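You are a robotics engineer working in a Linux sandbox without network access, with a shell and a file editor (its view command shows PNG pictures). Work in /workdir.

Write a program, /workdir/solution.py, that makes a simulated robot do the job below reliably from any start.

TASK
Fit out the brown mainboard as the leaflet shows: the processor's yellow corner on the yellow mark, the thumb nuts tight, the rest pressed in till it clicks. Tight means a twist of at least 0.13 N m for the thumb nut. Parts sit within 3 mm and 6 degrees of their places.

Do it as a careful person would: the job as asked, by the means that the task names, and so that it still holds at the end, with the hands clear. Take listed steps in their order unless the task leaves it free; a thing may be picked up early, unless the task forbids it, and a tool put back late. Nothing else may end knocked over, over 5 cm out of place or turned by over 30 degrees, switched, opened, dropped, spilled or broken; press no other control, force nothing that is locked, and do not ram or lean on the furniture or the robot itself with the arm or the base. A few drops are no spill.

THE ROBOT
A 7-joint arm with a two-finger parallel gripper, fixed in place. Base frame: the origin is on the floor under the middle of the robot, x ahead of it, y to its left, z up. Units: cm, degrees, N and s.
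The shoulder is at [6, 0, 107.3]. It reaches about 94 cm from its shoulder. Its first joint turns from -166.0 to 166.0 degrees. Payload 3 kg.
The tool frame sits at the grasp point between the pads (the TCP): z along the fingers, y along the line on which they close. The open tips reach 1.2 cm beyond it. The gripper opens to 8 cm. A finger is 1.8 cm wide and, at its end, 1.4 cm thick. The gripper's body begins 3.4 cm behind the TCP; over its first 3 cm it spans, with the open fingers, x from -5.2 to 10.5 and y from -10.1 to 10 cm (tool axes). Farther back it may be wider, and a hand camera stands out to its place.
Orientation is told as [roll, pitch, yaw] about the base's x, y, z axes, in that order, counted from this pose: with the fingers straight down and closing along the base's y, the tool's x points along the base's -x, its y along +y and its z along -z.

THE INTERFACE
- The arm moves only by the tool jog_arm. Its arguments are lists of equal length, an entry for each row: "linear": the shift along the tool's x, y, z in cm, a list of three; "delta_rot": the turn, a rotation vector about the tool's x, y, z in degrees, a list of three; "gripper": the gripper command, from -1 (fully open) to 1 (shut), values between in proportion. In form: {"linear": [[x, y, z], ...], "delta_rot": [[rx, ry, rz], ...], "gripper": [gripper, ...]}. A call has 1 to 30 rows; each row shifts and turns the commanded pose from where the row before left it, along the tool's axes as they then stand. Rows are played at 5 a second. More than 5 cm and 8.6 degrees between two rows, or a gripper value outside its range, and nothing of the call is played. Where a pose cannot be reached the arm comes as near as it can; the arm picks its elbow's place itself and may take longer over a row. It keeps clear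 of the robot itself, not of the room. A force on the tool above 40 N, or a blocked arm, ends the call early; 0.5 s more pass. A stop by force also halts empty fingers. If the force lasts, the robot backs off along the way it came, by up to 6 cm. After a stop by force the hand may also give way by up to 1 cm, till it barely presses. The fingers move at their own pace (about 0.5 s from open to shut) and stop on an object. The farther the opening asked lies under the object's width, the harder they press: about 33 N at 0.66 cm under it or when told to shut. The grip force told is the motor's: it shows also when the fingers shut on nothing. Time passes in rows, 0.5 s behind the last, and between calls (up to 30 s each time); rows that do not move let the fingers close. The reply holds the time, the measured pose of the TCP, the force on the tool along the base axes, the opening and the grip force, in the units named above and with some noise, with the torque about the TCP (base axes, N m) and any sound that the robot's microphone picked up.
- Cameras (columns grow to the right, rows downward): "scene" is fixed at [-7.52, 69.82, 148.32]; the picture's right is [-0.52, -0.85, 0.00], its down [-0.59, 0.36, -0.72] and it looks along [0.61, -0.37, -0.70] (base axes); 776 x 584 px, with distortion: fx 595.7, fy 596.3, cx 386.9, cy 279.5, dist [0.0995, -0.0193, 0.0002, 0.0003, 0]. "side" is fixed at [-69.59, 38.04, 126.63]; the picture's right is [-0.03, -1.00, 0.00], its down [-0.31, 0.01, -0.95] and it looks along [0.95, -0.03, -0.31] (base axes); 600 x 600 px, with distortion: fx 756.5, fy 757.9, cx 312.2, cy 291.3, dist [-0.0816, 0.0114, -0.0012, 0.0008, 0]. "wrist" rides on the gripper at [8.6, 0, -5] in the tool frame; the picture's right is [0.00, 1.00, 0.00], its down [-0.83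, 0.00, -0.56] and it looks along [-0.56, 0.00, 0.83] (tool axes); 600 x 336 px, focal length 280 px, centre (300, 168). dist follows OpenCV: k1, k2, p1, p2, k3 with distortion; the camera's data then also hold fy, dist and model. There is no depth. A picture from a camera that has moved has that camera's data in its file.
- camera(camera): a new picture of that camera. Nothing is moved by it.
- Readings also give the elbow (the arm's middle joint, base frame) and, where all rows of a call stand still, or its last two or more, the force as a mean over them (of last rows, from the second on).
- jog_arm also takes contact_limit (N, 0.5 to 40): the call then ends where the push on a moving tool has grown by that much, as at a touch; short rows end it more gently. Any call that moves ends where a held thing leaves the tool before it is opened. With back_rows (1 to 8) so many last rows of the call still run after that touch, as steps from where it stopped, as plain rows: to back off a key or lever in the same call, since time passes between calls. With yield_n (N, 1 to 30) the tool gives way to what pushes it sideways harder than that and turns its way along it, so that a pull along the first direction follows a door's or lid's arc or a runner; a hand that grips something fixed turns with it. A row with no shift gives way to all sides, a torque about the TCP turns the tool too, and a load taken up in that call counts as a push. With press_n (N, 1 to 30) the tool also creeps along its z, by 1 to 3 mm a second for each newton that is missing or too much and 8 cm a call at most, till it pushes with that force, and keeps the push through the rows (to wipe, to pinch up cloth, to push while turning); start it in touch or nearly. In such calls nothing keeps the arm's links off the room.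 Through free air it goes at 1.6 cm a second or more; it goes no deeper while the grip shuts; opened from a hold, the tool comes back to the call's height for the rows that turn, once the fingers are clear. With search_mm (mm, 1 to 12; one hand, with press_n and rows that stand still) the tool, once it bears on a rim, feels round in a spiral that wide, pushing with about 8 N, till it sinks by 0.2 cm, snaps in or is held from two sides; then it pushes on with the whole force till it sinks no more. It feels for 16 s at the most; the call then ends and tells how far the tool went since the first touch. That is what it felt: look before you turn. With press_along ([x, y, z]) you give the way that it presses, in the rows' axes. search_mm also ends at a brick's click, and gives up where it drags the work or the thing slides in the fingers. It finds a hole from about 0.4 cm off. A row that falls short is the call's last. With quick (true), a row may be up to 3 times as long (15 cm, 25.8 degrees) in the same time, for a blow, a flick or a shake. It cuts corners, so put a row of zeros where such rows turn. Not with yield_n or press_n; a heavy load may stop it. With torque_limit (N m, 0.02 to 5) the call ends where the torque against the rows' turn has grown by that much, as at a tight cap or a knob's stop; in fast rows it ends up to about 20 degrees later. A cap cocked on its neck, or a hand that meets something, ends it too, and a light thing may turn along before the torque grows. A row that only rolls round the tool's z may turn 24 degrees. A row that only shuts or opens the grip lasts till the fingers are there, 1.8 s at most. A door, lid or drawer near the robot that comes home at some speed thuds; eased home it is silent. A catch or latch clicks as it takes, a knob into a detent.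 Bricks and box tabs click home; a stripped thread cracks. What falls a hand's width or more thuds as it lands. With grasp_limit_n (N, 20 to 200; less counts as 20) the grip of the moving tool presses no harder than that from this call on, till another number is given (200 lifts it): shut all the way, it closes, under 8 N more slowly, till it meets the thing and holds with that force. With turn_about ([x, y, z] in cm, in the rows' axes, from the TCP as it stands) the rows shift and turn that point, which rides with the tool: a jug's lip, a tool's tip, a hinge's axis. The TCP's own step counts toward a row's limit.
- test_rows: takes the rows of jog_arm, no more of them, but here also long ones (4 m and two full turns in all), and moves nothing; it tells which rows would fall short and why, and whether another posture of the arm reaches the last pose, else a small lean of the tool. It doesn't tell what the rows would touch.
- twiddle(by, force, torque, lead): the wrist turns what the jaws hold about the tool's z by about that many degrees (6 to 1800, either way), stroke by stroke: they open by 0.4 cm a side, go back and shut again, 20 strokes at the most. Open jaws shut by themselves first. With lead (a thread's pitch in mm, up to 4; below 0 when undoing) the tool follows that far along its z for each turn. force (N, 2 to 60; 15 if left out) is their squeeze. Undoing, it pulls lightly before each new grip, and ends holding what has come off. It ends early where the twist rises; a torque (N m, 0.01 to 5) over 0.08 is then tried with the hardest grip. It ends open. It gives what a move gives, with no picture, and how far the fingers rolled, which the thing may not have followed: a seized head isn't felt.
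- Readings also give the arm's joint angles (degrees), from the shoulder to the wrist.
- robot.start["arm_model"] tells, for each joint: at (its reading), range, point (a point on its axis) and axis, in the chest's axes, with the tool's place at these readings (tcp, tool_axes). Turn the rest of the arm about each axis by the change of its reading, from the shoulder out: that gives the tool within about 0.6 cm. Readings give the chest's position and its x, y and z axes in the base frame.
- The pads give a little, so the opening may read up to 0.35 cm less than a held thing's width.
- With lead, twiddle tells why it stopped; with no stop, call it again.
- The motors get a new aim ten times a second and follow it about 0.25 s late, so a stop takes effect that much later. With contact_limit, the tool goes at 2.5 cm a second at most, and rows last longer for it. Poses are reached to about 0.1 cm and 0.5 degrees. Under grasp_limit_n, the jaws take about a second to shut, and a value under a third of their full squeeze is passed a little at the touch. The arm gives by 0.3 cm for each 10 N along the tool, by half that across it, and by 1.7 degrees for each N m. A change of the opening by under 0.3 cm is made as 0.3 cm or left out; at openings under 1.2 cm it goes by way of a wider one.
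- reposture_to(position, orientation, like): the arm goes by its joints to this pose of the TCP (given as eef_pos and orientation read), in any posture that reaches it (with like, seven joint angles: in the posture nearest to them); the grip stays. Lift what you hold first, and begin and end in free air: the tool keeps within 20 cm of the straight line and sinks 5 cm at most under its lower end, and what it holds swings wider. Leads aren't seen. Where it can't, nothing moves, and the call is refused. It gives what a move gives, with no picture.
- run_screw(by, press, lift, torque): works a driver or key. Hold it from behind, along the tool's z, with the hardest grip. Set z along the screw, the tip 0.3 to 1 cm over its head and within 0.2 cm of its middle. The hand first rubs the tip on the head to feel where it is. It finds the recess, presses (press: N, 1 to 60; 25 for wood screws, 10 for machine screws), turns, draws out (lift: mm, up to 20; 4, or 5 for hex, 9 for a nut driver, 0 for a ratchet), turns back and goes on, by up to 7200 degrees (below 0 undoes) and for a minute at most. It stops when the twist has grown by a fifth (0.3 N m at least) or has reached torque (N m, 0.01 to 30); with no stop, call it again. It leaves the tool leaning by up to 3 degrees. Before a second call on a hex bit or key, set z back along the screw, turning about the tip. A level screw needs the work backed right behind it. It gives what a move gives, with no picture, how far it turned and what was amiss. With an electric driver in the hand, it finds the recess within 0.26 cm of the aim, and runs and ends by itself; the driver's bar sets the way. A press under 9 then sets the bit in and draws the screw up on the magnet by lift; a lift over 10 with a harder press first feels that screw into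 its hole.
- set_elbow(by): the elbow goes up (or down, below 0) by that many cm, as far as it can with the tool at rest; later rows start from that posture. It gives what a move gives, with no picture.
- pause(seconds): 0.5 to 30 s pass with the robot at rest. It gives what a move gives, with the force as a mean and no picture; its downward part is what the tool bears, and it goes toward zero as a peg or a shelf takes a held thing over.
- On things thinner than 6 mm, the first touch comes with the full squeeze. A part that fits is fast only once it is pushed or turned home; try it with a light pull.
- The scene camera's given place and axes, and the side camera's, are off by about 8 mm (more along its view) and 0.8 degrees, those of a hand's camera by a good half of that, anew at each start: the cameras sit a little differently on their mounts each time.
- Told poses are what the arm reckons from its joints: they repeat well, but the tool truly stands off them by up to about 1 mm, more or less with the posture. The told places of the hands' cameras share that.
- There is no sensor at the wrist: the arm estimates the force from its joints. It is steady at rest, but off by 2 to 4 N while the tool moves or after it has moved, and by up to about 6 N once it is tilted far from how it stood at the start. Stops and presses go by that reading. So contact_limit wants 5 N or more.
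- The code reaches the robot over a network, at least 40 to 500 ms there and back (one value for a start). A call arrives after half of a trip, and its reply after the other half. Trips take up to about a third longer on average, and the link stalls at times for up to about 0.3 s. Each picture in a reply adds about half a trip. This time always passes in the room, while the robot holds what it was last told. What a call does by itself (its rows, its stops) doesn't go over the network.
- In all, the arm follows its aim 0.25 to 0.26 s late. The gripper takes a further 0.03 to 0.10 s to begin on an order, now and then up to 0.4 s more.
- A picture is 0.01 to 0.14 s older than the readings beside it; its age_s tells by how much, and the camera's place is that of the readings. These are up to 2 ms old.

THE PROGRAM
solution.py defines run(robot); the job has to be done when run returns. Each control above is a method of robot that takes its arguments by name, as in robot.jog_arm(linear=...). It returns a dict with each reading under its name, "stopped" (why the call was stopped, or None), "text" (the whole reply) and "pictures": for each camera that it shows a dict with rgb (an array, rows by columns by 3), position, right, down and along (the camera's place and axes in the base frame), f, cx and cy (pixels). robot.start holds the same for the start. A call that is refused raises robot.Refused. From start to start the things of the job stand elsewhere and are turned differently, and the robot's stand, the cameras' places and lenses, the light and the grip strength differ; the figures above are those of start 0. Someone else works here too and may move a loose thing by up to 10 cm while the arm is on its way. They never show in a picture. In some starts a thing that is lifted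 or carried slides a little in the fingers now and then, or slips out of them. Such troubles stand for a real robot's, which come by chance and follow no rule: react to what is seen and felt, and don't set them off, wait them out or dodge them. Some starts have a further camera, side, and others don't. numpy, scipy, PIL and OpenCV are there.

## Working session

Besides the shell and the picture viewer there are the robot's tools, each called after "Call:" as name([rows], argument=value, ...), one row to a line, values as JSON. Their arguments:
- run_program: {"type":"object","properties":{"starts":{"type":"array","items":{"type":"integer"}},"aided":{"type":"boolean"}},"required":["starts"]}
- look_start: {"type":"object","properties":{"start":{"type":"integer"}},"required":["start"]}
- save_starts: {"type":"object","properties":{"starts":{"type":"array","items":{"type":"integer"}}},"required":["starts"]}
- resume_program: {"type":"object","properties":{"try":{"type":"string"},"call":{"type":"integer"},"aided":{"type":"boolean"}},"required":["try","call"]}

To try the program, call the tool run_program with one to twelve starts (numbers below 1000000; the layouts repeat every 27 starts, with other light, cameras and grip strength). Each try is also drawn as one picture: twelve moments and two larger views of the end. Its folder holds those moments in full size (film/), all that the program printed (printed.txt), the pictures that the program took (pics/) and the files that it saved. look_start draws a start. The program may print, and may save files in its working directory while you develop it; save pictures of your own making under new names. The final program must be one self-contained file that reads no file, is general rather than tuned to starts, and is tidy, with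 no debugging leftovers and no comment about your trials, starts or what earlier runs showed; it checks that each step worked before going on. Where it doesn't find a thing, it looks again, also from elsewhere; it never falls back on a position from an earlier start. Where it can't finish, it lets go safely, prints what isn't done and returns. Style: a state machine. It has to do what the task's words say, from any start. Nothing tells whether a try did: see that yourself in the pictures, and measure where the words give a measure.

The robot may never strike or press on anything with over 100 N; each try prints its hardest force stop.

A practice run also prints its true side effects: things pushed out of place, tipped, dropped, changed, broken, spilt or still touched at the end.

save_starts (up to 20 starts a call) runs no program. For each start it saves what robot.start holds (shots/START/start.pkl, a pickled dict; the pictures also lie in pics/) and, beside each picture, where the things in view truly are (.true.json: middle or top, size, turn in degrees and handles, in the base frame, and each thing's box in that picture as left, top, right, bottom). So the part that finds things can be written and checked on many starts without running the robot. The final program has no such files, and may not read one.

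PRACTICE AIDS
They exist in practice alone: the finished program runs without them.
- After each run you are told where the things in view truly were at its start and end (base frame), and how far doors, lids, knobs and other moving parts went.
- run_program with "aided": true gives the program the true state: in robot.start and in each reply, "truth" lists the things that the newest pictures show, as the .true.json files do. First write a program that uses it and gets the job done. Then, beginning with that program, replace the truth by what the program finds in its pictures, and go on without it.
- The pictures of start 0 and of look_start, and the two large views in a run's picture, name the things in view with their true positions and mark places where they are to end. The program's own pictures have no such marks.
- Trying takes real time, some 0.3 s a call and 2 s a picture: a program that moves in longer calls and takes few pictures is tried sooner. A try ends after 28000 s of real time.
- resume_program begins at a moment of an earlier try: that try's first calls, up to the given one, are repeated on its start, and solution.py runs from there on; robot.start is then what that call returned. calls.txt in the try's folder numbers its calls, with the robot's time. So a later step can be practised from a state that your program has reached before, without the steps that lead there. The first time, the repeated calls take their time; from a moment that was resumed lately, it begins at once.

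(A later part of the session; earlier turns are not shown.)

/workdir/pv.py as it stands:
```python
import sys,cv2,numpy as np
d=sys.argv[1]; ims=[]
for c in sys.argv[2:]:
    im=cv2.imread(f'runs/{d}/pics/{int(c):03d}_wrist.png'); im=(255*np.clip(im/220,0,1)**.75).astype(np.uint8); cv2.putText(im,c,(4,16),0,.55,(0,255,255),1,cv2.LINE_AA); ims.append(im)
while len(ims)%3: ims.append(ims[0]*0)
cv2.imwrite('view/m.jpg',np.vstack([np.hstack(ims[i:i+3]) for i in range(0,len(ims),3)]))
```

View /workdir/runs/053_start117/film.png

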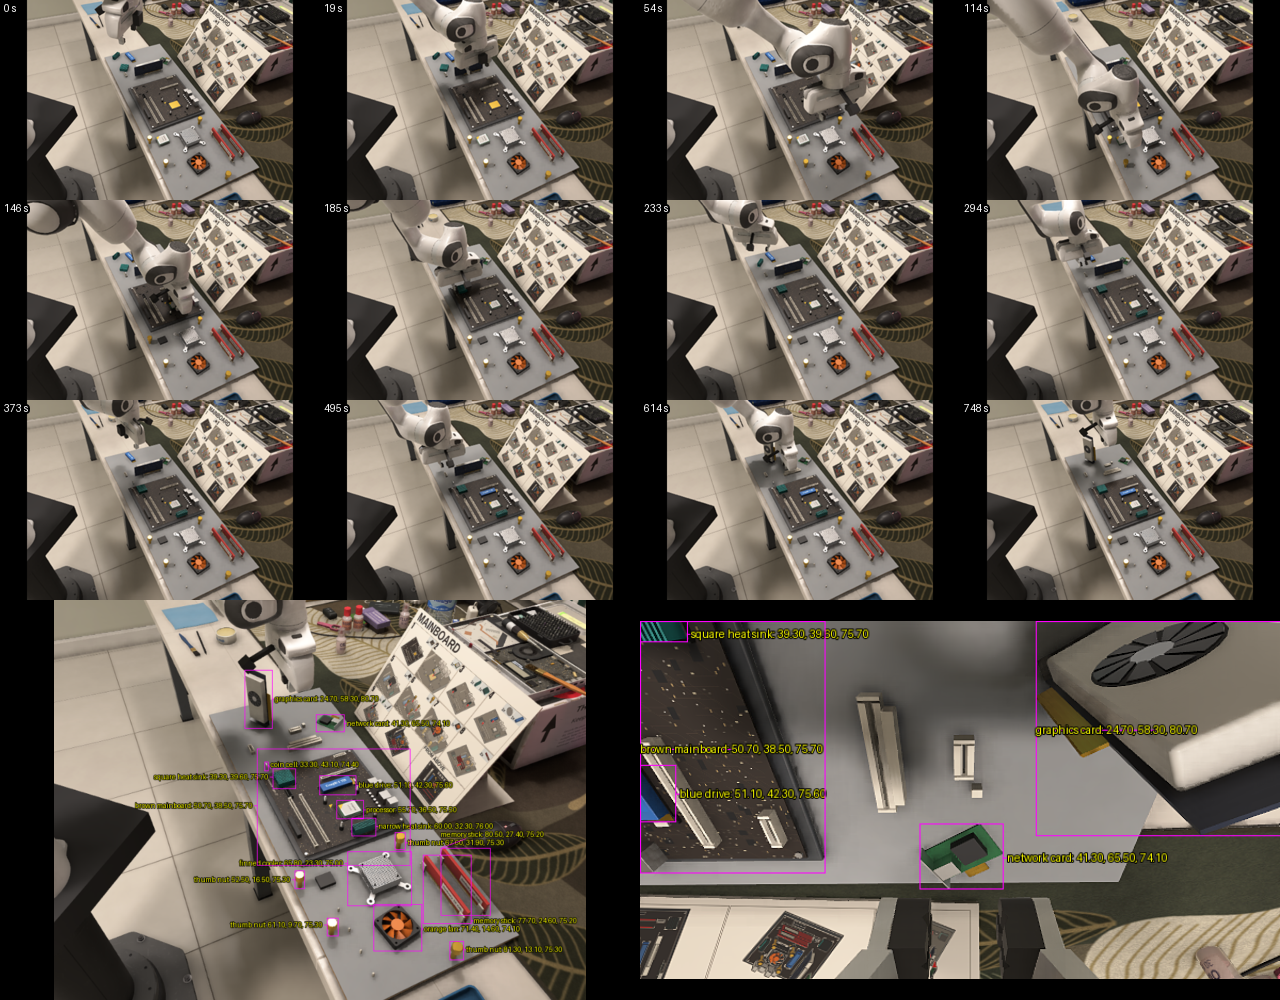

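View /workdir/runs/053_start123/film.png

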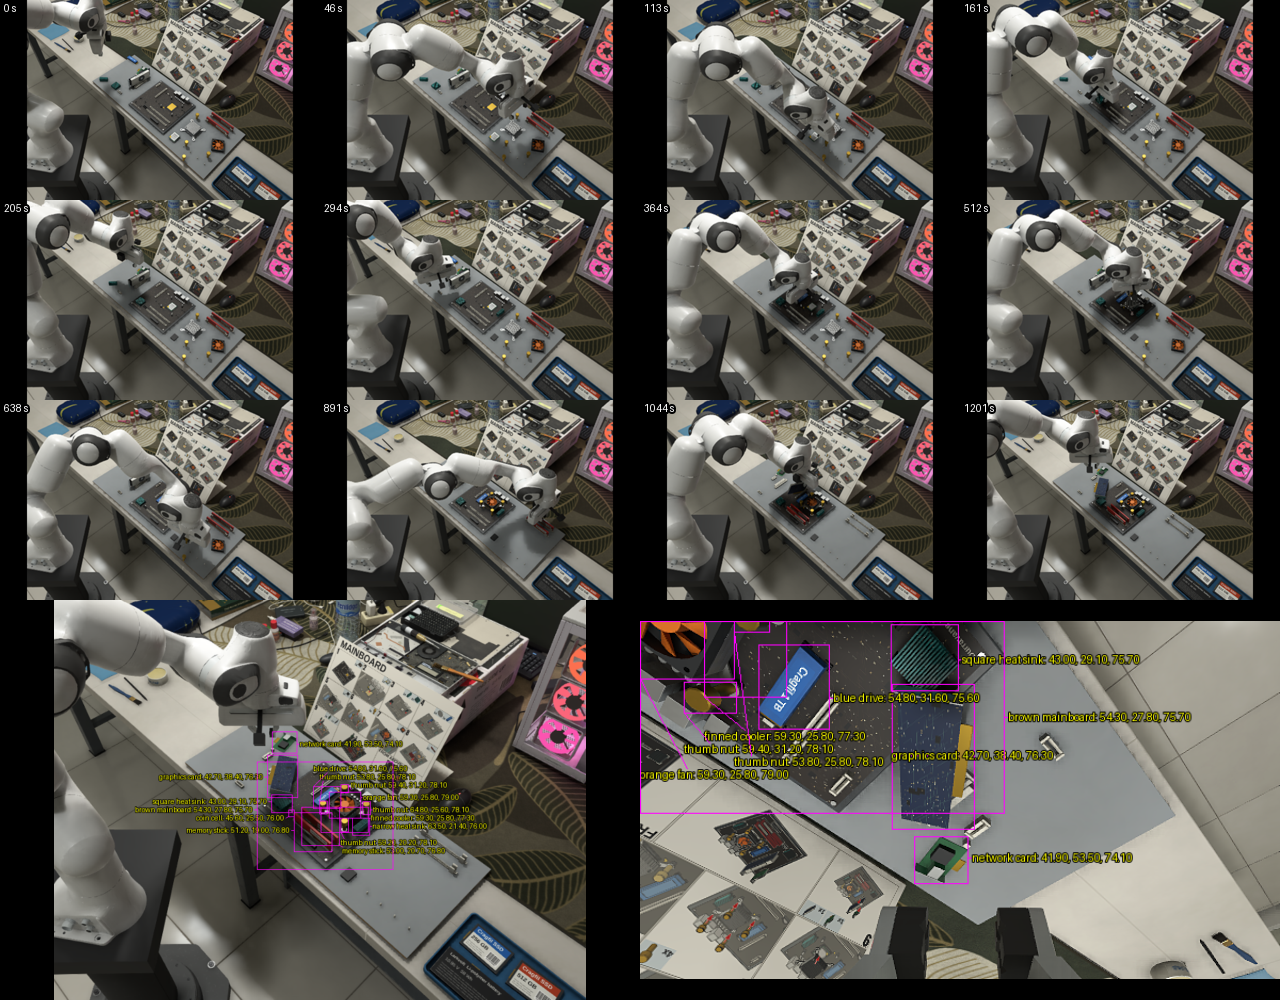

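```bash
cd /workdir; ls runs/053_start117/pics | grep png | tr '\n' ' '; echo; tail -5 runs/053_start117/calls.txt; echo; ls runs/053_start123/pics | grep png | tr '\n' ' '; echo; tail -5 runs/053_start123/calls.txt
```

```text
000_scene.png 000_side.png 000_wrist.png 001_scene.png 004_wrist.png 007_wrist.png 009_wrist.png 013_wrist.png 015_wrist.png 018_wrist.png 020_wrist.png 024_wrist.png 027_wrist.png 029_wrist.png 032_wrist.png 035_wrist.png 038_wrist.png 041_wrist.png 051_wrist.png 062_wrist.png 065_wrist.png 075_wrist.png 095_wrist.png 098_wrist.png 100_wrist.png 104_wrist.png 106_wrist.png 109_wrist.png 111_wrist.png 119_wrist.png 137_wrist.png 146_wrist.png 148_wrist.png 151_wrist.png 154_wrist.png 156_wrist.png 159_wrist.png 161_wrist.png 170_wrist.png 172_wrist.png 176_wrist.png 178_wrist.png 180_wrist.png 183_wrist.png 190_wrist.png 210_wrist.png 212_wrist.png 216_wrist.png 218_wrist.png 220_wrist.png 222_wrist.png 232_wrist.png 234_wrist.png 238_wrist.png 240_wrist.png 242_wrist.png 245_wrist.png 252_wrist.png 261_wrist.png 263_wrist.png 
247 741.1 s jog_arm
248 742.5 s jog_arm
249 744.5 s jog_arm
250 746.4 s jog_arm
251 748.1 s jog_arm

000_scene.png 000_side.png 000_wrist.png 001_scene.png 004_wrist.png 006_wrist.png 009_wrist.png 011_wrist.png 014_wrist.png 016_wrist.png 019_wrist.png 022_wrist.png 024_wrist.png 027_wrist.png 029_wrist.png 032_wrist.png 034_wrist.png 037_wrist.png 039_wrist.png 042_wrist.png 051_wrist.png 061_wrist.png 064_wrist.png 073_wrist.png 091_wrist.png 099_wrist.png 101_wrist.png 103_wrist.png 106_wrist.png 108_wrist.png 110_wrist.png 113_wrist.png 121_wrist.png 137_wrist.png 146_wrist.png 149_wrist.png 152_wrist.png 154_wrist.png 157_wrist.png 159_wrist.png 167_wrist.png 182_wrist.png 191_wrist.png 208_wrist.png 216_wrist.png 225_wrist.png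 228_wrist.png 235_wrist.png 246_wrist.png 267_wrist.png 269_wrist.png 276_wrist.png 287_wrist.png 307_wrist.png 309_wrist.png 317_wrist.png 326_wrist.png 346_wrist.png 348_wrist.png 357_wrist.png 367_wrist.png 387_wrist.png 389_wrist.png 396_wrist.png 413_wrist.png 421_wrist.png 439_wrist.png 447_wrist.png 449_wrist.png 465_wrist.png 470_wrist.png 472_wrist.png 474_wrist.png 476_wrist.png 479_wrist.png 481_wrist.png 489_wrist.png 612_wrist.png 616_wrist.png 619_wrist.png 622_wrist.png 625_wrist.png 628_wrist.png 
584 1191.5 s jog_arm
585 1197.1 s jog_arm
586 1198.1 s jog_arm
587 1199.7 s jog_arm
588 1201.0 s jog_arm
```

```bash
cd /workdir; python pv.py 053_start117 210 212 216 218 220 222 232 234 238 240 242 245 252 261 263 && cp view/m.jpg view/m117.jpg; python pv.py 053_start123 465 470 472 474 476 479 481 489 612 616 619 622 && cp view/m.jpg view/m123.jpg; sed -n 150,251p runs/053_start117/calls.txt | tr '\n' ';' | cut -c1-3000; echo; sed -n 425,588p runs/053_start123/calls.txt | tr '\n' ';' | cut -c1-5000
```

```text
150 399.9 s camera;151 406.2 s jog_arm;152 407.9 s jog_arm;153 409.4 s jog_arm;154 411.0 s jog_arm;155 414.1 s jog_arm;156 419.1 s jog_arm;157 419.7 s camera;158 421.7 s jog_arm;159 423.1 s jog_arm;160 424.5 s jog_arm;161 426.2 s jog_arm;162 427.7 s jog_arm;163 429.0 s jog_arm;164 430.4 s jog_arm;165 431.8 s jog_arm;166 433.2 s jog_arm;167 434.6 s jog_arm;168 436.0 s jog_arm;169 437.4 s jog_arm;170 438.9 s jog_arm;171 440.4 s jog_arm;172 442.3 s jog_arm;173 444.1 s jog_arm;174 454.4 s jog_arm;175 454.9 s camera;176 459.9 s jog_arm;177 460.3 s camera;178 467.8 s jog_arm;179 470.2 s jog_arm;180 470.7 s camera;181 476.3 s jog_arm;182 476.8 s camera;183 481.6 s jog_arm;184 482.1 s camera;185 488.6 s jog_arm;186 489.1 s camera;187 494.8 s jog_arm;188 496.9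 s jog_arm;189 498.5 s jog_arm;190 500.0 s jog_arm;191 501.6 s jog_arm;192 503.1 s jog_arm;193 504.6 s jog_arm;194 507.0 s jog_arm;195 507.6 s camera;196 512.5 s jog_arm;197 512.9 s camera;198 520.4 s jog_arm;199 522.4 s jog_arm;200 522.9 s camera;201 527.6 s jog_arm;202 528.0 s camera;203 532.9 s jog_arm;204 533.4 s camera;205 553.3 s jog_arm;206 553.8 s camera;207 561.6 s jog_arm;208 563.4 s jog_arm;209 565.1 s jog_arm;210 566.7 s jog_arm;211 569.7 s jog_arm;212 576.1 s jog_arm;213 576.5 s camera;214 578.9 s jog_arm;215 580.5 s jog_arm;216 581.9 s jog_arm;217 583.5 s jog_arm;218 585.2 s jog_arm;219 587.1 s jog_arm;220 589.2 s jog_arm;221 589.7 s camera;222 597.4 s jog_arm;223 597.9 s camera;224 604.0 s jog_arm;225 606.1 s jog_arm;226 607.8 s jog_arm;227 609.4 s jog_arm;228 611.4 s jog_arm;229 613.0 s jog_arm;230 614.4 s jog_arm;231 616.5 s jog_arm;232 618.0 s jog_arm;233 619.3 s jog_arm;234 620.8 s jog_arm;235 622.2 s jog_arm;236 623.6 s jog_arm;237 625.0 s jog_arm;238 641.0 s pause;239 656.9 s pause;240 672.9 s pause;241 688.8 s pause;242 704.8 s pause;243 706.2 s jog_arm;244 722.2 s pause;245 738.2 s pause;246 739.7 s jog_arm;247 741.1 s jog_arm;248 742.5 s jog_arm;249 744.5 s jog_arm;250 746.4 s jog_arm;251 748.1 s jog_arm;

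425 976.1 s jog_arm;426 976.2 s camera;427 980.5 s jog_arm;428 980.8 s camera;429 986.2 s jog_arm;430 986.3 s camera;431 990.6 s jog_arm;432 990.7 s camera;433 1000.7 s jog_arm;434 1000.8 s camera;435 1008.8 s jog_arm;436 1010.1 s jog_arm;437 1011.2 s jog_arm;438 1012.4 s jog_arm;439 1015.0 s jog_arm;440 1021.6 s jog_arm;441 1022.6 s jog_arm;442 1022.7 s camera;443 1024.2 s jog_arm;444 1025.4 s jog_arm;445 1026.3 s jog_arm;446 1027.3 s jog_arm;447 1028.3 s jog_arm;448 1029.3 s jog_arm;449 1030.3 s jog_arm;450 1031.3 s jog_arm;451 1032.3 s jog_arm;452 1033.3 s jog_arm;453 1034.2 s jog_arm;454 1035.2 s jog_arm;455 1036.2 s jog_arm;456 1037.2 s jog_arm;457 1038.2 s jog_arm;458 1040.0 s jog_arm;459 1041.6 s jog_arm;460 1042.6 s jog_arm;461 1043.6 s jog_arm;462 1044.6 s jog_arm;463 1045.6 s jog_arm;464 1046.5 s jog_arm;465 1047.5 s jog_arm;466 1048.5 s jog_arm;467 1049.5 s jog_arm;468 1050.5 s jog_arm;469 1051.5 s jog_arm;470 1052.5 s jog_arm;471 1053.5 s jog_arm;472 1054.9 s jog_arm;473 1056.0 s jog_arm;474 1057.0 s jog_arm;475 1058.0 s jog_arm;476 1059.0 s jog_arm;477 1060.0 s jog_arm;478 1061.0 s jog_arm;479 1062.0 s jog_arm;480 1063.0 s jog_arm;481 1064.0 s jog_arm;482 1065.0 s jog_arm;483 1065.9 s jog_arm;484 1066.9 s jog_arm;485 1068.5 s jog_arm;486 1069.9 s jog_arm;487 1070.9 s jog_arm;488 1072.1 s jog_arm;489 1073.0 s jog_arm;490 1074.0 s jog_arm;491 1075.0 s jog_arm;492 1076.0 s jog_arm;493 1077.0 s jog_arm;494 1078.0 s jog_arm;495 1079.0 s jog_arm;496 1080.0 s jog_arm;497 1081.0 s jog_arm;498 1082.0 s jog_arm;499 1083.0 s jog_arm;500 1084.0 s jog_arm;501 1085.5 s jog_arm;502 1086.9 s jog_arm;503 1087.9 s jog_arm;504 1088.9 s jog_arm;505 1089.9 s jog_arm;506 1090.9 s jog_arm;507 1091.9 s jog_arm;508 1092.9 s jog_arm;509 1093.8 s jog_arm;510 1094.8 s jog_arm;511 1095.8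 s jog_arm;512 1096.8 s jog_arm;513 1097.8 s jog_arm;514 1098.8 s jog_arm;515 1099.8 s jog_arm;516 1102.0 s jog_arm;517 1103.3 s jog_arm;518 1104.3 s jog_arm;519 1105.3 s jog_arm;520 1106.3 s jog_arm;521 1107.3 s jog_arm;522 1108.3 s jog_arm;523 1109.3 s jog_arm;524 1110.3 s jog_arm;525 1111.3 s jog_arm;526 1112.3 s jog_arm;527 1113.2 s jog_arm;528 1114.2 s jog_arm;529 1115.2 s jog_arm;530 1116.2 s jog_arm;531 1118.2 s jog_arm;532 1119.6 s jog_arm;533 1120.6 s jog_arm;534 1121.6 s jog_arm;535 1122.5 s jog_arm;536 1123.5 s jog_arm;537 1124.5 s jog_arm;538 1125.5 s jog_arm;539 1126.5 s jog_arm;540 1127.5 s jog_arm;541 1128.5 s jog_arm;542 1129.5 s jog_arm;543 1130.5 s jog_arm;544 1131.5 s jog_arm;545 1132.4 s jog_arm;546 1134.2 s jog_arm;547 1135.7 s jog_arm;548 1136.7 s jog_arm;549 1137.7 s jog_arm;550 1138.7 s jog_arm;551 1139.7 s jog_arm;552 1140.7 s jog_arm;553 1141.7 s jog_arm;554 1142.6 s jog_arm;555 1143.6 s jog_arm;556 1144.6 s jog_arm;557 1145.6 s jog_arm;558 1146.6 s jog_arm;559 1147.6 s jog_arm;560 1148.6 s jog_arm;561 1149.8 s jog_arm;562 1150.8 s jog_arm;563 1150.9 s camera;564 1152.2 s jog_arm;565 1159.9 s jog_arm;566 1160.0 s camera;567 1161.3 s jog_arm;568 1163.9 s jog_arm;569 1164.0 s camera;570 1165.3 s jog_arm;571 1167.8 s jog_arm;572 1167.8 s camera;573 1169.2 s jog_arm;574 1171.9 s jog_arm;575 1172.0 s camera;576 1173.3 s jog_arm;577 1176.0 s jog_arm;578 1176.0 s camera;579 1177.4 s jog_arm;580 1179.9 s jog_arm;581 1181.9 s jog_arm;582 1182.9 s jog_arm;583 1185.0 s reposture_to;584 1191.5 s jog_arm;585 1197.1 s jog_arm;586 1198.1 s jog_arm;587 1199.7 s jog_arm;588 1201.0 s jog_arm;
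```

View /workdir/view/m117.jpg

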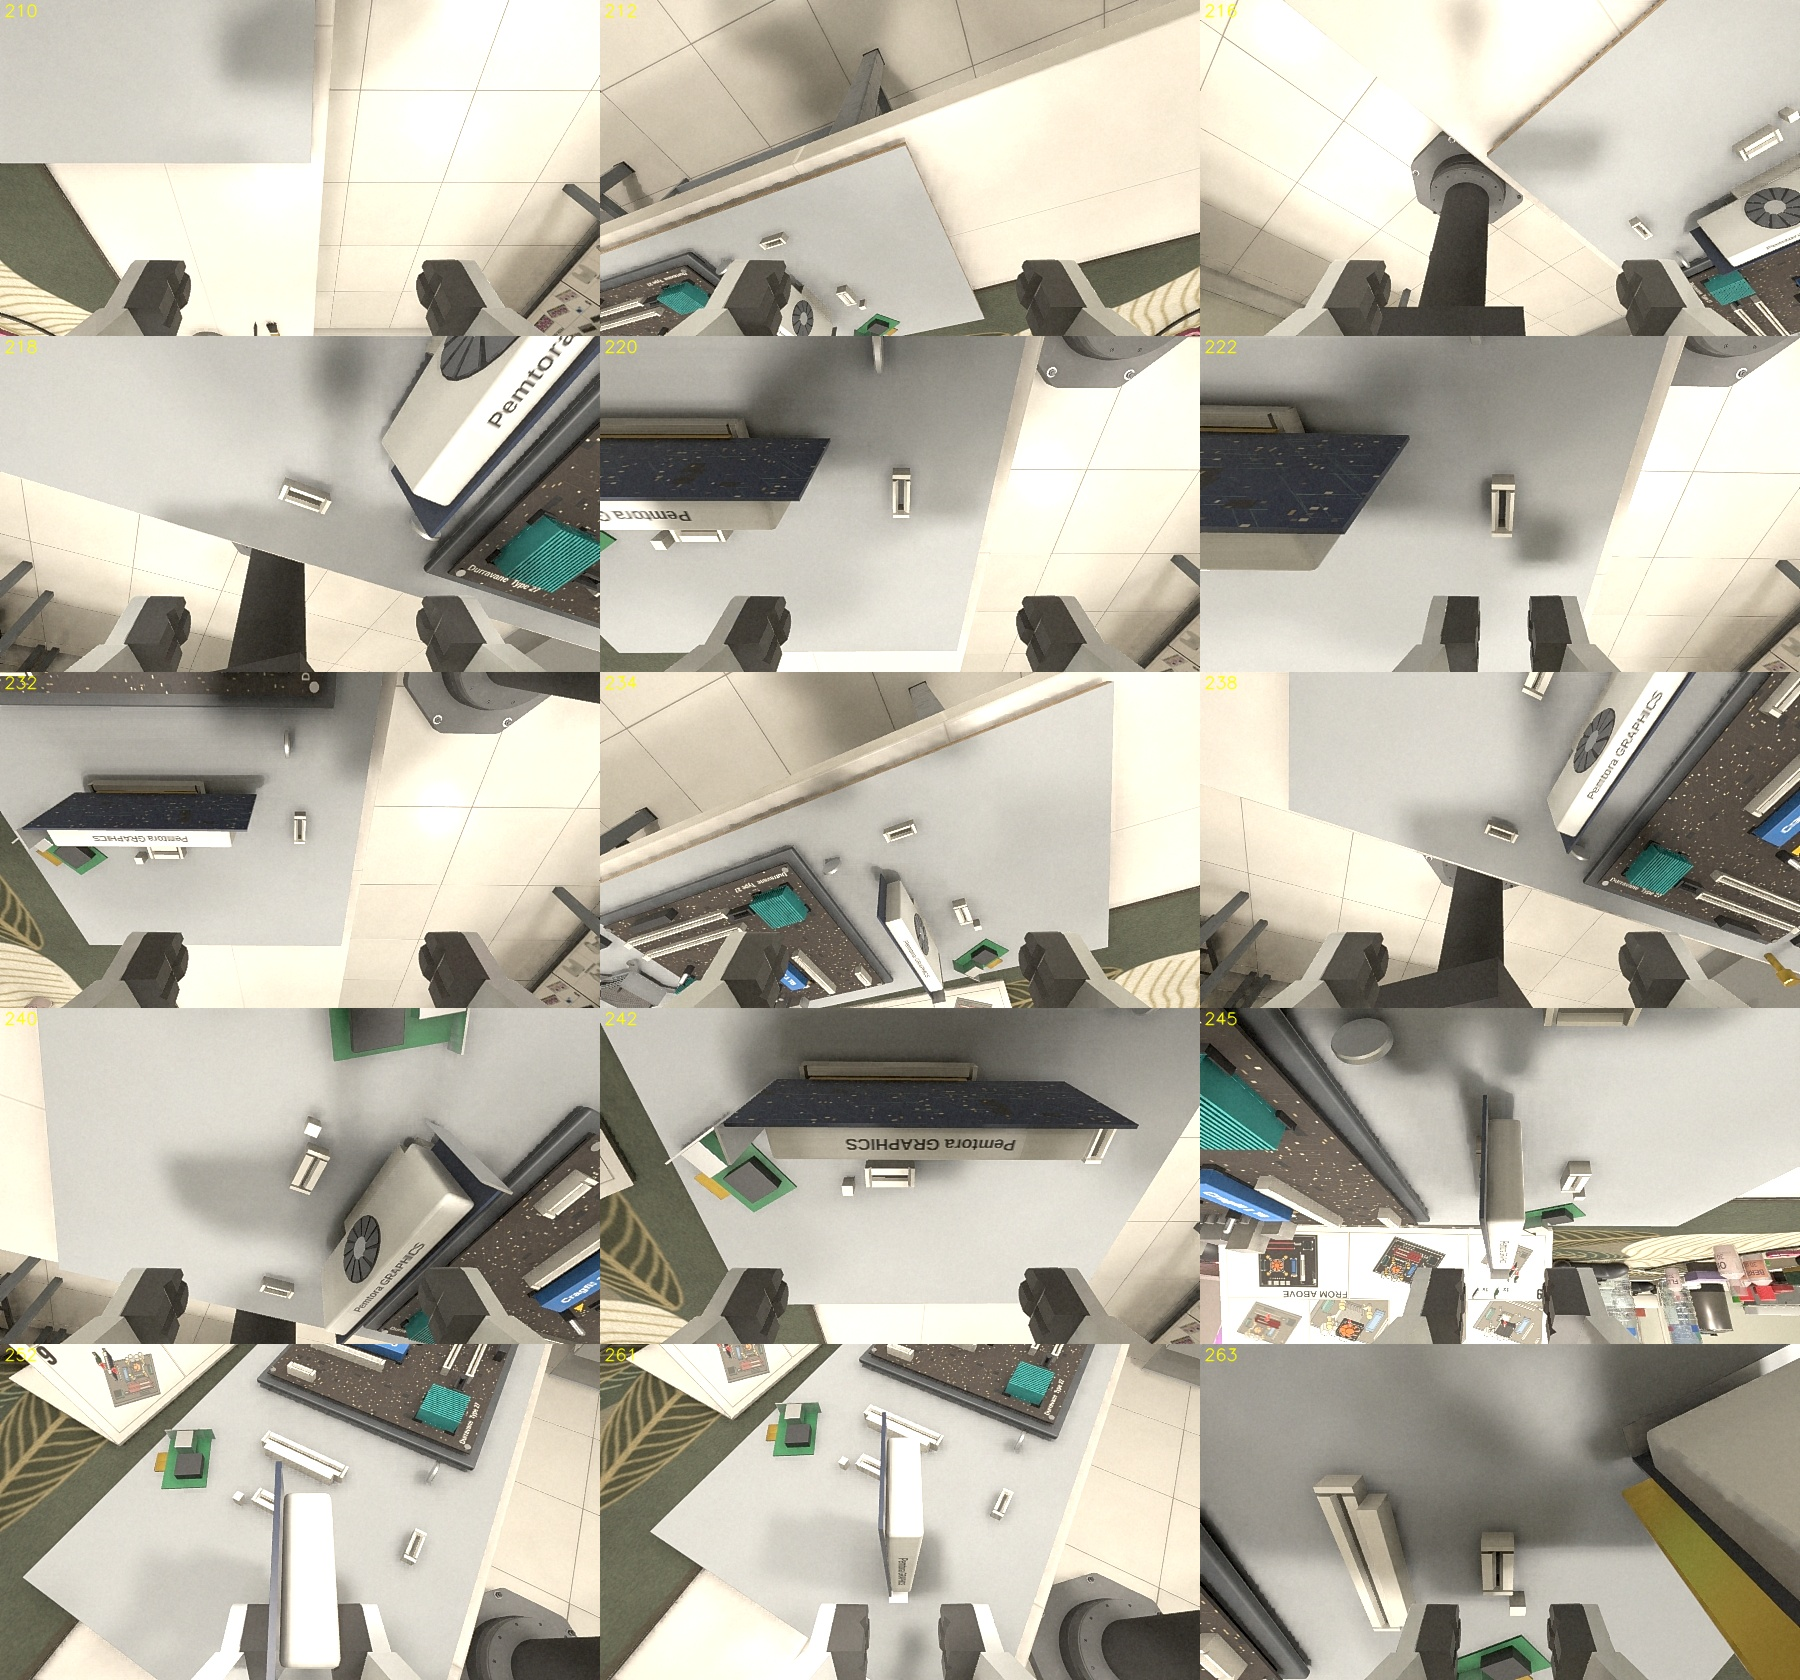

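View /workdir/view/m123.jpg

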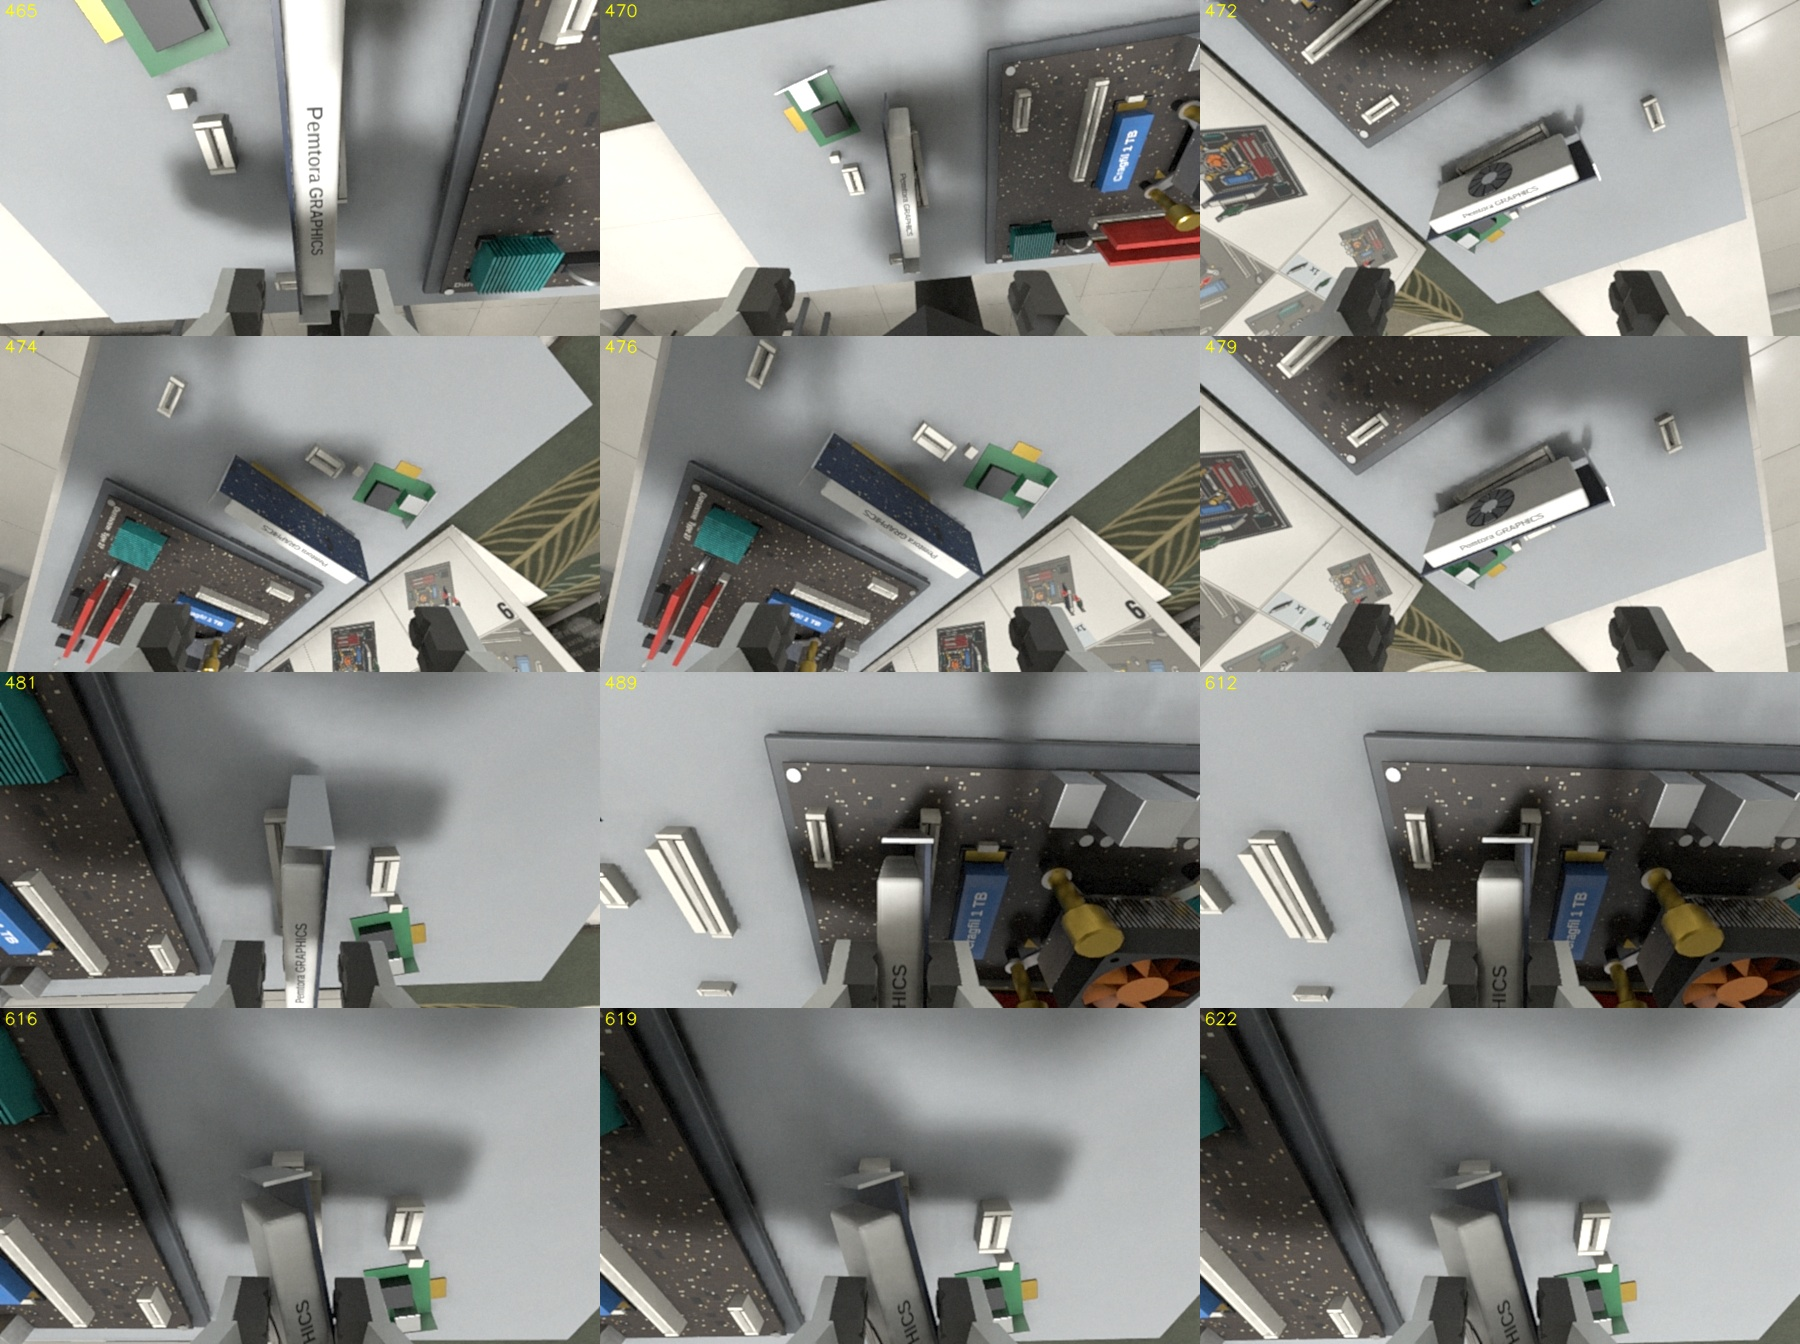

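```bash
cd /workdir; grep -n "pause\|sleep" solution.py; ls src_v53; wc -l src_v53/*; grep -c pause runs/053_start*/calls.txt
```

```text
2061:                arm.call("pause", seconds=15)
a_geom.py
b_arm.py
c_vision.py
d_things.py
e_plan.py
f_find.py
g_job.py
z_dev.py
   138 src_v53/a_geom.py
   210 src_v53/b_arm.py
   305 src_v53/c_vision.py
   258 src_v53/d_things.py
   391 src_v53/e_plan.py
   318 src_v53/f_find.py
   740 src_v53/g_job.py
    69 src_v53/z_dev.py
  2429 total
runs/053_start116/calls.txt:0
runs/053_start117/calls.txt:7
runs/053_start118/calls.txt:0
runs/053_start119/calls.txt:0
runs/053_start120/calls.txt:0
runs/053_start121/calls.txt:0
runs/053_start122/calls.txt:0
runs/053_start123/calls.txt:0
runs/053_start124/calls.txt:0
runs/053_start125/calls.txt:0
runs/053_start126/calls.txt:0
runs/053_start127/calls.txt:0
```

```bash
cd /workdir; sed -n 1,330p solution.py
```

```text
"""Fit out the mainboard as its leaflet shows.

Lengths are in cm and angles in degrees. A pose is a 4 x 4 matrix. Unless said otherwise, places are
in the board's frame: origin in the middle of the board's top face, y towards its ports, z up.
"""
import dataclasses
import functools
import itertools
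import re
from dataclasses import dataclass, field

import cv2
import numpy as np
from scipy.spatial import ConvexHull
from scipy.spatial.distance import cdist
from scipy.spatial.transform import Rotation

cv2.setNumThreads(1)
RANDOM = np.random.default_rng(0)

# ---------------------------------------------------------------------------------------------
# Geometry
# ---------------------------------------------------------------------------------------------

X, Y, Z = np.eye(3)
DOWN = np.diag([-1.0, 1.0, -1.0])       # the tool's axes at orientation [0, 0, 0]
CUBE = Rotation.create_group("O").as_matrix()   # the turns that leave a cube as it is


def unit(v):
    return v / np.maximum(np.linalg.norm(v, axis=-1, keepdims=True), 1e-9)


def turn(vector):
    """The rotation matrix (or matrices) of a rotation vector in degrees."""
    return Rotation.from_rotvec(np.asarray(vector, float), degrees=True).as_matrix()


def rotvec(matrix):
    return Rotation.from_matrix(matrix).as_rotvec(degrees=True)


def pose(place=(0, 0, 0), axes=np.eye(3)):
    place, axes = np.asarray(place, float), np.asarray(axes, float)
    out = np.zeros(np.broadcast_shapes(place.shape[:-1], axes.shape[:-2]) + (4, 4))
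    out[..., :3, :3], out[..., :3, 3], out[..., 3, 3] = axes, place, 1
    return out


def inverse(t):
    return np.linalg.inv(t)


def apply(t, points):
    return np.asarray(points, float) @ t[:3, :3].T + t[:3, 3]


def shifted(t, by):
    return pose(t[..., :3, 3] + by, t[..., :3, :3])


def angle_between(a, b):
    return np.degrees(np.arccos(np.clip(np.sum(unit(a) * unit(b), axis=-1), -1, 1)))


def gap(a, b):
    """The distance and the angle between two poses."""
    return np.linalg.norm(a[:3, 3] - b[:3, 3]), np.linalg.norm(rotvec(a[:3, :3].T @ b[:3, :3]))


def swing(a, b):
    """The shortest turn that takes direction a to direction b, as a rotation vector."""
    return unit(np.cross(a, b)) * angle_between(a, b)[..., None]


def heading(v):
    return np.degrees(np.arctan2(v[..., 1], v[..., 0]))


def tool_axes(yaw, tilt=0.0):
    """Fingers down and the camera on the -y side, tilted so as to raise the camera, then turned."""
    return turn(Z * (yaw + 90)) @ turn(Y * tilt) @ DOWN


@dataclass
class Boxes:
    """A set of oriented boxes: their poses and half sizes."""
    poses: np.ndarray
    halves: np.ndarray

    @staticmethod
    def of(spans):
        """From rows of (x0, x1, y0, y1, z0, z1)."""
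        spans = np.array(spans, float).reshape(-1, 3, 2)
        return Boxes(pose(spans.mean(2)), np.abs(spans[..., 1] - spans[..., 0]) / 2)

    def at(self, t):
        """The boxes moved by one pose, or by each of several."""
        moved = (t.reshape(-1, 1, 4, 4) @ self.poses).reshape(-1, 4, 4)
        return Boxes(moved, np.tile(self.halves, (len(moved) // max(len(self.halves), 1), 1)))

    def __add__(self, other):
        return Boxes(np.concatenate([self.poses, other.poses]), np.concatenate([self.halves, other.halves]))

    def corners(self):
        signs = np.array(list(itertools.product((-1, 1), repeat=3)))
        local = self.halves[:, None] * signs
        return (local @ self.poses[:, :3, :3].transpose(0, 2, 1) + self.poses[:, None, :3, 3]).reshape(-1, 3)

    def grown(self, by):
        return Boxes(self.poses, np.maximum(self.halves + by, 1e-3))

    def cast(self, origin, rays):
        """For each ray, how many of its lengths away it first meets a box."""
        axes = self.poses[:, :3, :3]
        start = ((origin - self.poses[:, None, :3, 3]) @ axes).astype(np.float32)
        slope = (rays.reshape(-1, 3) @ axes + 1e-9).astype(np.float32)
        middle, half = -start / slope, self.halves[:, None].astype(np.float32) / np.abs(slope)
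        near, far = (middle - half).max(2), (middle + half).min(2)
        return np.where((near < far) & (far > 0), near, np.inf).min(0, initial=np.inf).reshape(rays.shape[:-1])

    def room(self, other, most=3.0):
        """For each box, its distance to the other boxes by separating axes; below 0 they overlap."""
        out = np.full(len(self.halves), float(most))
        reach_a, reach_b = ((np.abs(b.poses[:, :3, :3]) @ b.halves[..., None])[..., 0] for b in (self, other))
        apart = np.abs(self.poses[:, None, :3, 3] - other.poses[None, :, :3, 3]) - reach_a[:, None] - reach_b
        i, j = np.nonzero(apart.max(2) < most)
        if len(i):
            a, b = (t[:, :3, :3].transpose(0, 2, 1) for t in (self.poses[i], other.poses[j]))
            crossed = np.cross(a[:, :, None], b[:, None]).reshape(-1, 9, 3)
            axes = unit(np.concatenate([a, b, crossed], 1))
            between = np.abs(axes @ (self.poses[i, :3, 3] - other.poses[j, :3, 3])[..., None])
            for rows, half in ((a, self.halves[i]), (b, other.halves[j])):
                between = between - np.abs(axes @ rows.transpose(0, 2, 1)) @ half[..., None]
            between = np.where(np.linalg.norm(axes, axis=2) > 0.99, between[..., 0], -np.inf)
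            np.minimum.at(out, i, between.max(1))
        return out


# ---------------------------------------------------------------------------------------------
# The arm
# ---------------------------------------------------------------------------------------------

CAMERA_MOUNT = pose([8.62, 0.0, -5.04], np.array([[0, 1, 0], [-0.8268, 0, -0.5626], [-0.5626, 0, 0.8268]]).T)
FULL_OPENING = 8.0
TIP = 1.2                               # how far the finger tips reach beyond the TCP
SHORT = "out of reach"                  # how a reply tells that a row fell short
GENTLE = 4.0                            # the push that shows how deep a part goes by itself, in N
SIDE_GIVE, AXIAL_GIVE = 0.012, 0.022    # a little less than the arm gives for each newton


def finger_boxes(opening, widest=0.0):
    """The fingers at an opening, or all that they sweep between it and a wider one."""
    near, far = opening / 2, max(opening, widest) / 2
    return Boxes.of([(-w, w, side * (near + a), side * (far + b), z0, z1) for side in (1, -1)
                     for w, a, b, z0, z1 in ((0.9, 0, 1.4, -0.7, TIP), (1.0, 0.8, 2.0, -1.7, -0.7),
                                             (1.1, 1.2, 2.65, -3.4, -1.7))])


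HAND_BOXES = Boxes.of([
    (-2.1, 2.1, -10.2, 10.2, -5.5, -3.4), (-2.7, 2.7, -10.2, 10.2, -10.5, -5.5),      # body
    (-5.25, -2.7, -2.5, 2.5, -8.0, -4.1), (2.7, 8.0, -0.7, 0.7, -9.8, -6.4),          # back block, stalk
    (-4.5, 4.5, -9.0, 4.5, -15.0, -10.5), (-5.0, 5.0, -5.0, 5.0, -27.0, -15.0),       # flange, wrist
]) + Boxes.of([(-1.3, 1.3, -1.3, 1.3, -2.4, 0.0)]).at(CAMERA_MOUNT)


class Kinematics:
    """Inverse kinematics from the arm's model, for many poses at once (base frame)."""

    def __init__(self, start):
        model = start["arm_model"]
        chest = pose(start["chest position"], np.array(start["chest axes"]).T)
        self.at = np.array(model["at"], float)
        self.low, self.high = np.array(model["range"], float).T + [[5], [-5]]
        self.low[3] = 36.0              # straighter than this, the elbow gains no reach
        self.points = apply(chest, model["point"])
        self.axes = unit(np.array(model["axis"]) @ chest[:3, :3].T)
        self.tool = chest @ pose(model["tcp"], turn(rotvec(np.array(model["tool_axes"]).T)))
        self.shoulder = self.points[0]
        self.wrist = apply(inverse(self.tool), self.points[5])      # in the tool's frame
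        self.span = np.linalg.norm(self.forward(self.low[None])[1][0, 5] - self.shoulder)

    def forward(self, joints):
        """The tool's poses, and each joint's point and axis."""
        t = np.tile(np.eye(4), (len(joints), 1, 1))
        points, axes = [], []
        for k, (point, axis) in enumerate(zip(self.points, self.axes)):
            points.append(t[:, :3, :3] @ point + t[:, :3, 3])
            axes.append(t[:, :3, :3] @ axis)
            r = turn((joints[:, k] - self.at[k])[:, None] * axis)
            t = t @ pose(point - r @ point, r)
        return t @ self.tool, np.stack(points, 1), np.stack(axes, 1)

    def solve(self, tools):
        """Joint angles with the elbow up, whether they reach the poses, and the joints' points."""
        azimuth = heading(tools[:, :3, 3] - self.shoulder)
        roll = (azimuth - split_axes(tools[:, :3, :3])[1] + 225) % 360 - 225
        joints = np.tile([0, 30.0, 0, 100, 0, 50, 0], (len(tools), 1))
        joints[:, 0], joints[:, 6] = azimuth, roll
        for step in range(22):
            reached, points, axes = self.forward(joints)
            error = np.c_[tools[:, :3, 3] - reached[:, :3, 3],
                          20 * np.radians(rotvec(tools[:, :3, :3] @ reached[:, :3, :3].transpose(0, 2, 1)))]
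            jacobian = np.concatenate([np.cross(axes, reached[:, None, :3, 3] - points), 20 * axes], 2)
            jacobian = jacobian * np.array([1, 1, 0.5, 1, 1, 1, 1])[:, None]
            square = jacobian.transpose(0, 2, 1) @ jacobian + np.eye(6) * (20.0 if step < 4 else 0.5)
            change = np.degrees(jacobian @ np.linalg.solve(square, error[..., None]))[..., 0]
            change *= [1, 1, 0.5, 1, 1, 1, 1] / np.maximum(1, np.abs(change).max(1, keepdims=True) / 25)
            joints = np.clip(joints + change, self.low, self.high)
        return joints, np.linalg.norm(error, axis=1) < 0.1, points


def split_axes(axes):
    """Tool axes as a lean from straight down (rotation vector) that follows a yaw."""
    lean = swing(np.broadcast_to(-Z, axes[..., 2].shape), axes[..., 2])
    upright = np.swapaxes(turn(lean), -1, -2) @ axes
    return lean, heading(-upright[..., 0])


class Arm:
    """Moves the tool to poses in the board's frame and keeps the latest readings. Every move is counted
    from the measured pose, so that it also makes up for what the move before it missed."""

    def __init__(self, robot):
        self.robot = robot
        self.kinematics = Kinematics(robot.start)
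        self.frame = np.eye(4)          # the board's frame in the base frame
        self.mount = np.eye(4)          # the true wrist camera in the told one
        self.gains = np.ones(3)         # its white balance
        self.bias = np.zeros(3)         # what the TCP's reading lacks against the camera's
        self.opening = FULL_OPENING
        self.reply = robot.start
        self.clicked = False            # a part has been heard to click in, and not to pop out, since this was cleared

    @property
    def tool(self):
        axes = Rotation.from_euler("xyz", self.reply["orientation"], degrees=True).as_matrix() @ DOWN
        return inverse(self.frame) @ pose(np.array(self.reply["eef_pos"]) + self.bias, axes)

    @property
    def shoulder(self):
        return apply(inverse(self.frame), self.kinematics.shoulder)

    @property
    def width(self):
        return self.reply["grip_width"]

    @property
    def force(self):
        return np.array(self.reply["contact_force"]) @ self.frame[:3, :3]

    def call(self, name, **arguments):
        """Returns why the call was stopped or refused, or None."""
        try:
            self.reply = getattr(self.robot, name)(**arguments)
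        except self.robot.Refused as refusal:
            return f"refused: {refusal}"
        for sound in re.findall("snap|click|pop", " ".join(re.findall("heard:.*", self.reply["text"]))):
            self.clicked = sound != "pop"
        return self.reply["stopped"] or (SHORT if SHORT in self.reply["text"] else None)

    def solve(self, tools):
        joints, reached, points = self.kinematics.solve(self.frame @ tools.reshape(-1, 4, 4))
        return joints, reached, apply(inverse(self.frame), points)

    def spare_reach(self, tools):
        """How much farther from the shoulder the wrist could be at these poses."""
        wrist, to_shoulder = self.kinematics.wrist, self.shoulder - tools[..., :3, 3]
        along = np.sum(to_shoulder * tools[..., :3, 2], -1)
        beside = np.sqrt(np.sum(to_shoulder ** 2, -1) - along ** 2)
        return self.kinematics.span - np.hypot(along - wrist[2], beside - np.hypot(*wrist[:2]))

    def line(self, start, end, step=4.5, angle=8.0):
        """Poses from start to end, turning the way that the last joint's range allows."""
        ends = np.array([start, end])
        lean, yaw = split_axes(ends[:, :3, :3])
        if gap(start, end)[1] < 20 and np.linalg.norm((start - end)[:2, 3]) < 8:
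            yaw[1] = yaw[0] + (yaw[1] - yaw[0] + 180) % 360 - 180
        else:
            azimuth = heading(ends[:, :3, 3] - self.shoulder)
            azimuth[1] = azimuth[0] + (azimuth[1] - azimuth[0] + 180) % 360 - 180
            rolls = self.solve(ends)[0][:, 6]
            if gap(start, self.tool)[1] < 1:
                rolls[0] = self.reply["joint angles"][6]
            yaw += 360 * np.round((azimuth - rolls - yaw) / 360)
        turned = 1.12 * np.hypot(np.linalg.norm(lean[1] - lean[0]), yaw[1] - yaw[0])
        count = max(1, int(np.ceil(max(gap(start, end)[0] / step, turned / angle) - 1e-6)))
        s = np.arange(1, count + 1)[:, None] / count
        axes = turn(lean[0] + s * (lean[1] - lean[0])) @ turn(Z * (yaw[0] + s * (yaw[1] - yaw[0]))) @ DOWN
        return list(pose(start[:3, 3] + s * (end[:3, 3] - start[:3, 3]), axes))

    def play(self, poses, openings=None, **options):
        """Runs through the poses, one a row. Returns why the arm stopped early, or None."""
        poses = np.array([self.tool] + poses)
        steps = inverse(poses[:-1]) @ poses[1:]
        commands = np.clip(1 - 2 * np.array(openings or [self.opening] * len(steps)) / FULL_OPENING, -1, 1)
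        for rows in np.split(np.arange(len(steps)), range(30, len(steps), 30)):
            stopped = self.call("jog_arm", linear=steps[rows, :3, 3].round(5).tolist(), gripper=commands[rows].tolist(),
                                delta_rot=rotvec(steps[rows, :3, :3]).round(4).tolist(), **options)
            if stopped:
                return stopped
        return None

    def move(self, end, step=4.5, **options):
        return self.play(self.line(self.tool, end, step) + [end], **options)

    def shift(self, by, step=4.5, **options):
        return self.move(shifted(self.tool, by), step, **options)

    def unwind(self, home):
        """Raises the tool to the height of a pose, and goes there by the joints, into the arm's plain posture."""
        for _ in range(8):
            if self.tool[2, 3] < home[2, 3] - 1:
                self.shift(Z * (home - self.tool)[2, 3])
        if self.tool[2, 3] > home[2, 3] - 8:
            aim = self.frame @ home
            angles = Rotation.from_matrix(aim[:3, :3] @ DOWN.T).as_euler("xyz", degrees=True)
            self.call("reposture_to", position=aim[:3, 3].tolist(), orientation=angles.tolist(),
                      like=self.solve(home)[0][0].tolist())

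    def set_fingers(self, opening):
        self.opening = opening
        return self.play([self.tool] * 2)

    def push(self, most):
        """Presses straight down in small steps, giving way sideways, up to a force; after a click only gently."""
        for _ in range(16):
            missing = (GENTLE if self.clicked else most) - self.force[2]
            step = np.r_[SIDE_GIVE * self.force[:2], -np.clip(0.02 * (missing + 3), 0.08, 0.25)]
            if missing < 0 or self.shift(step) not in (None, SHORT):
```

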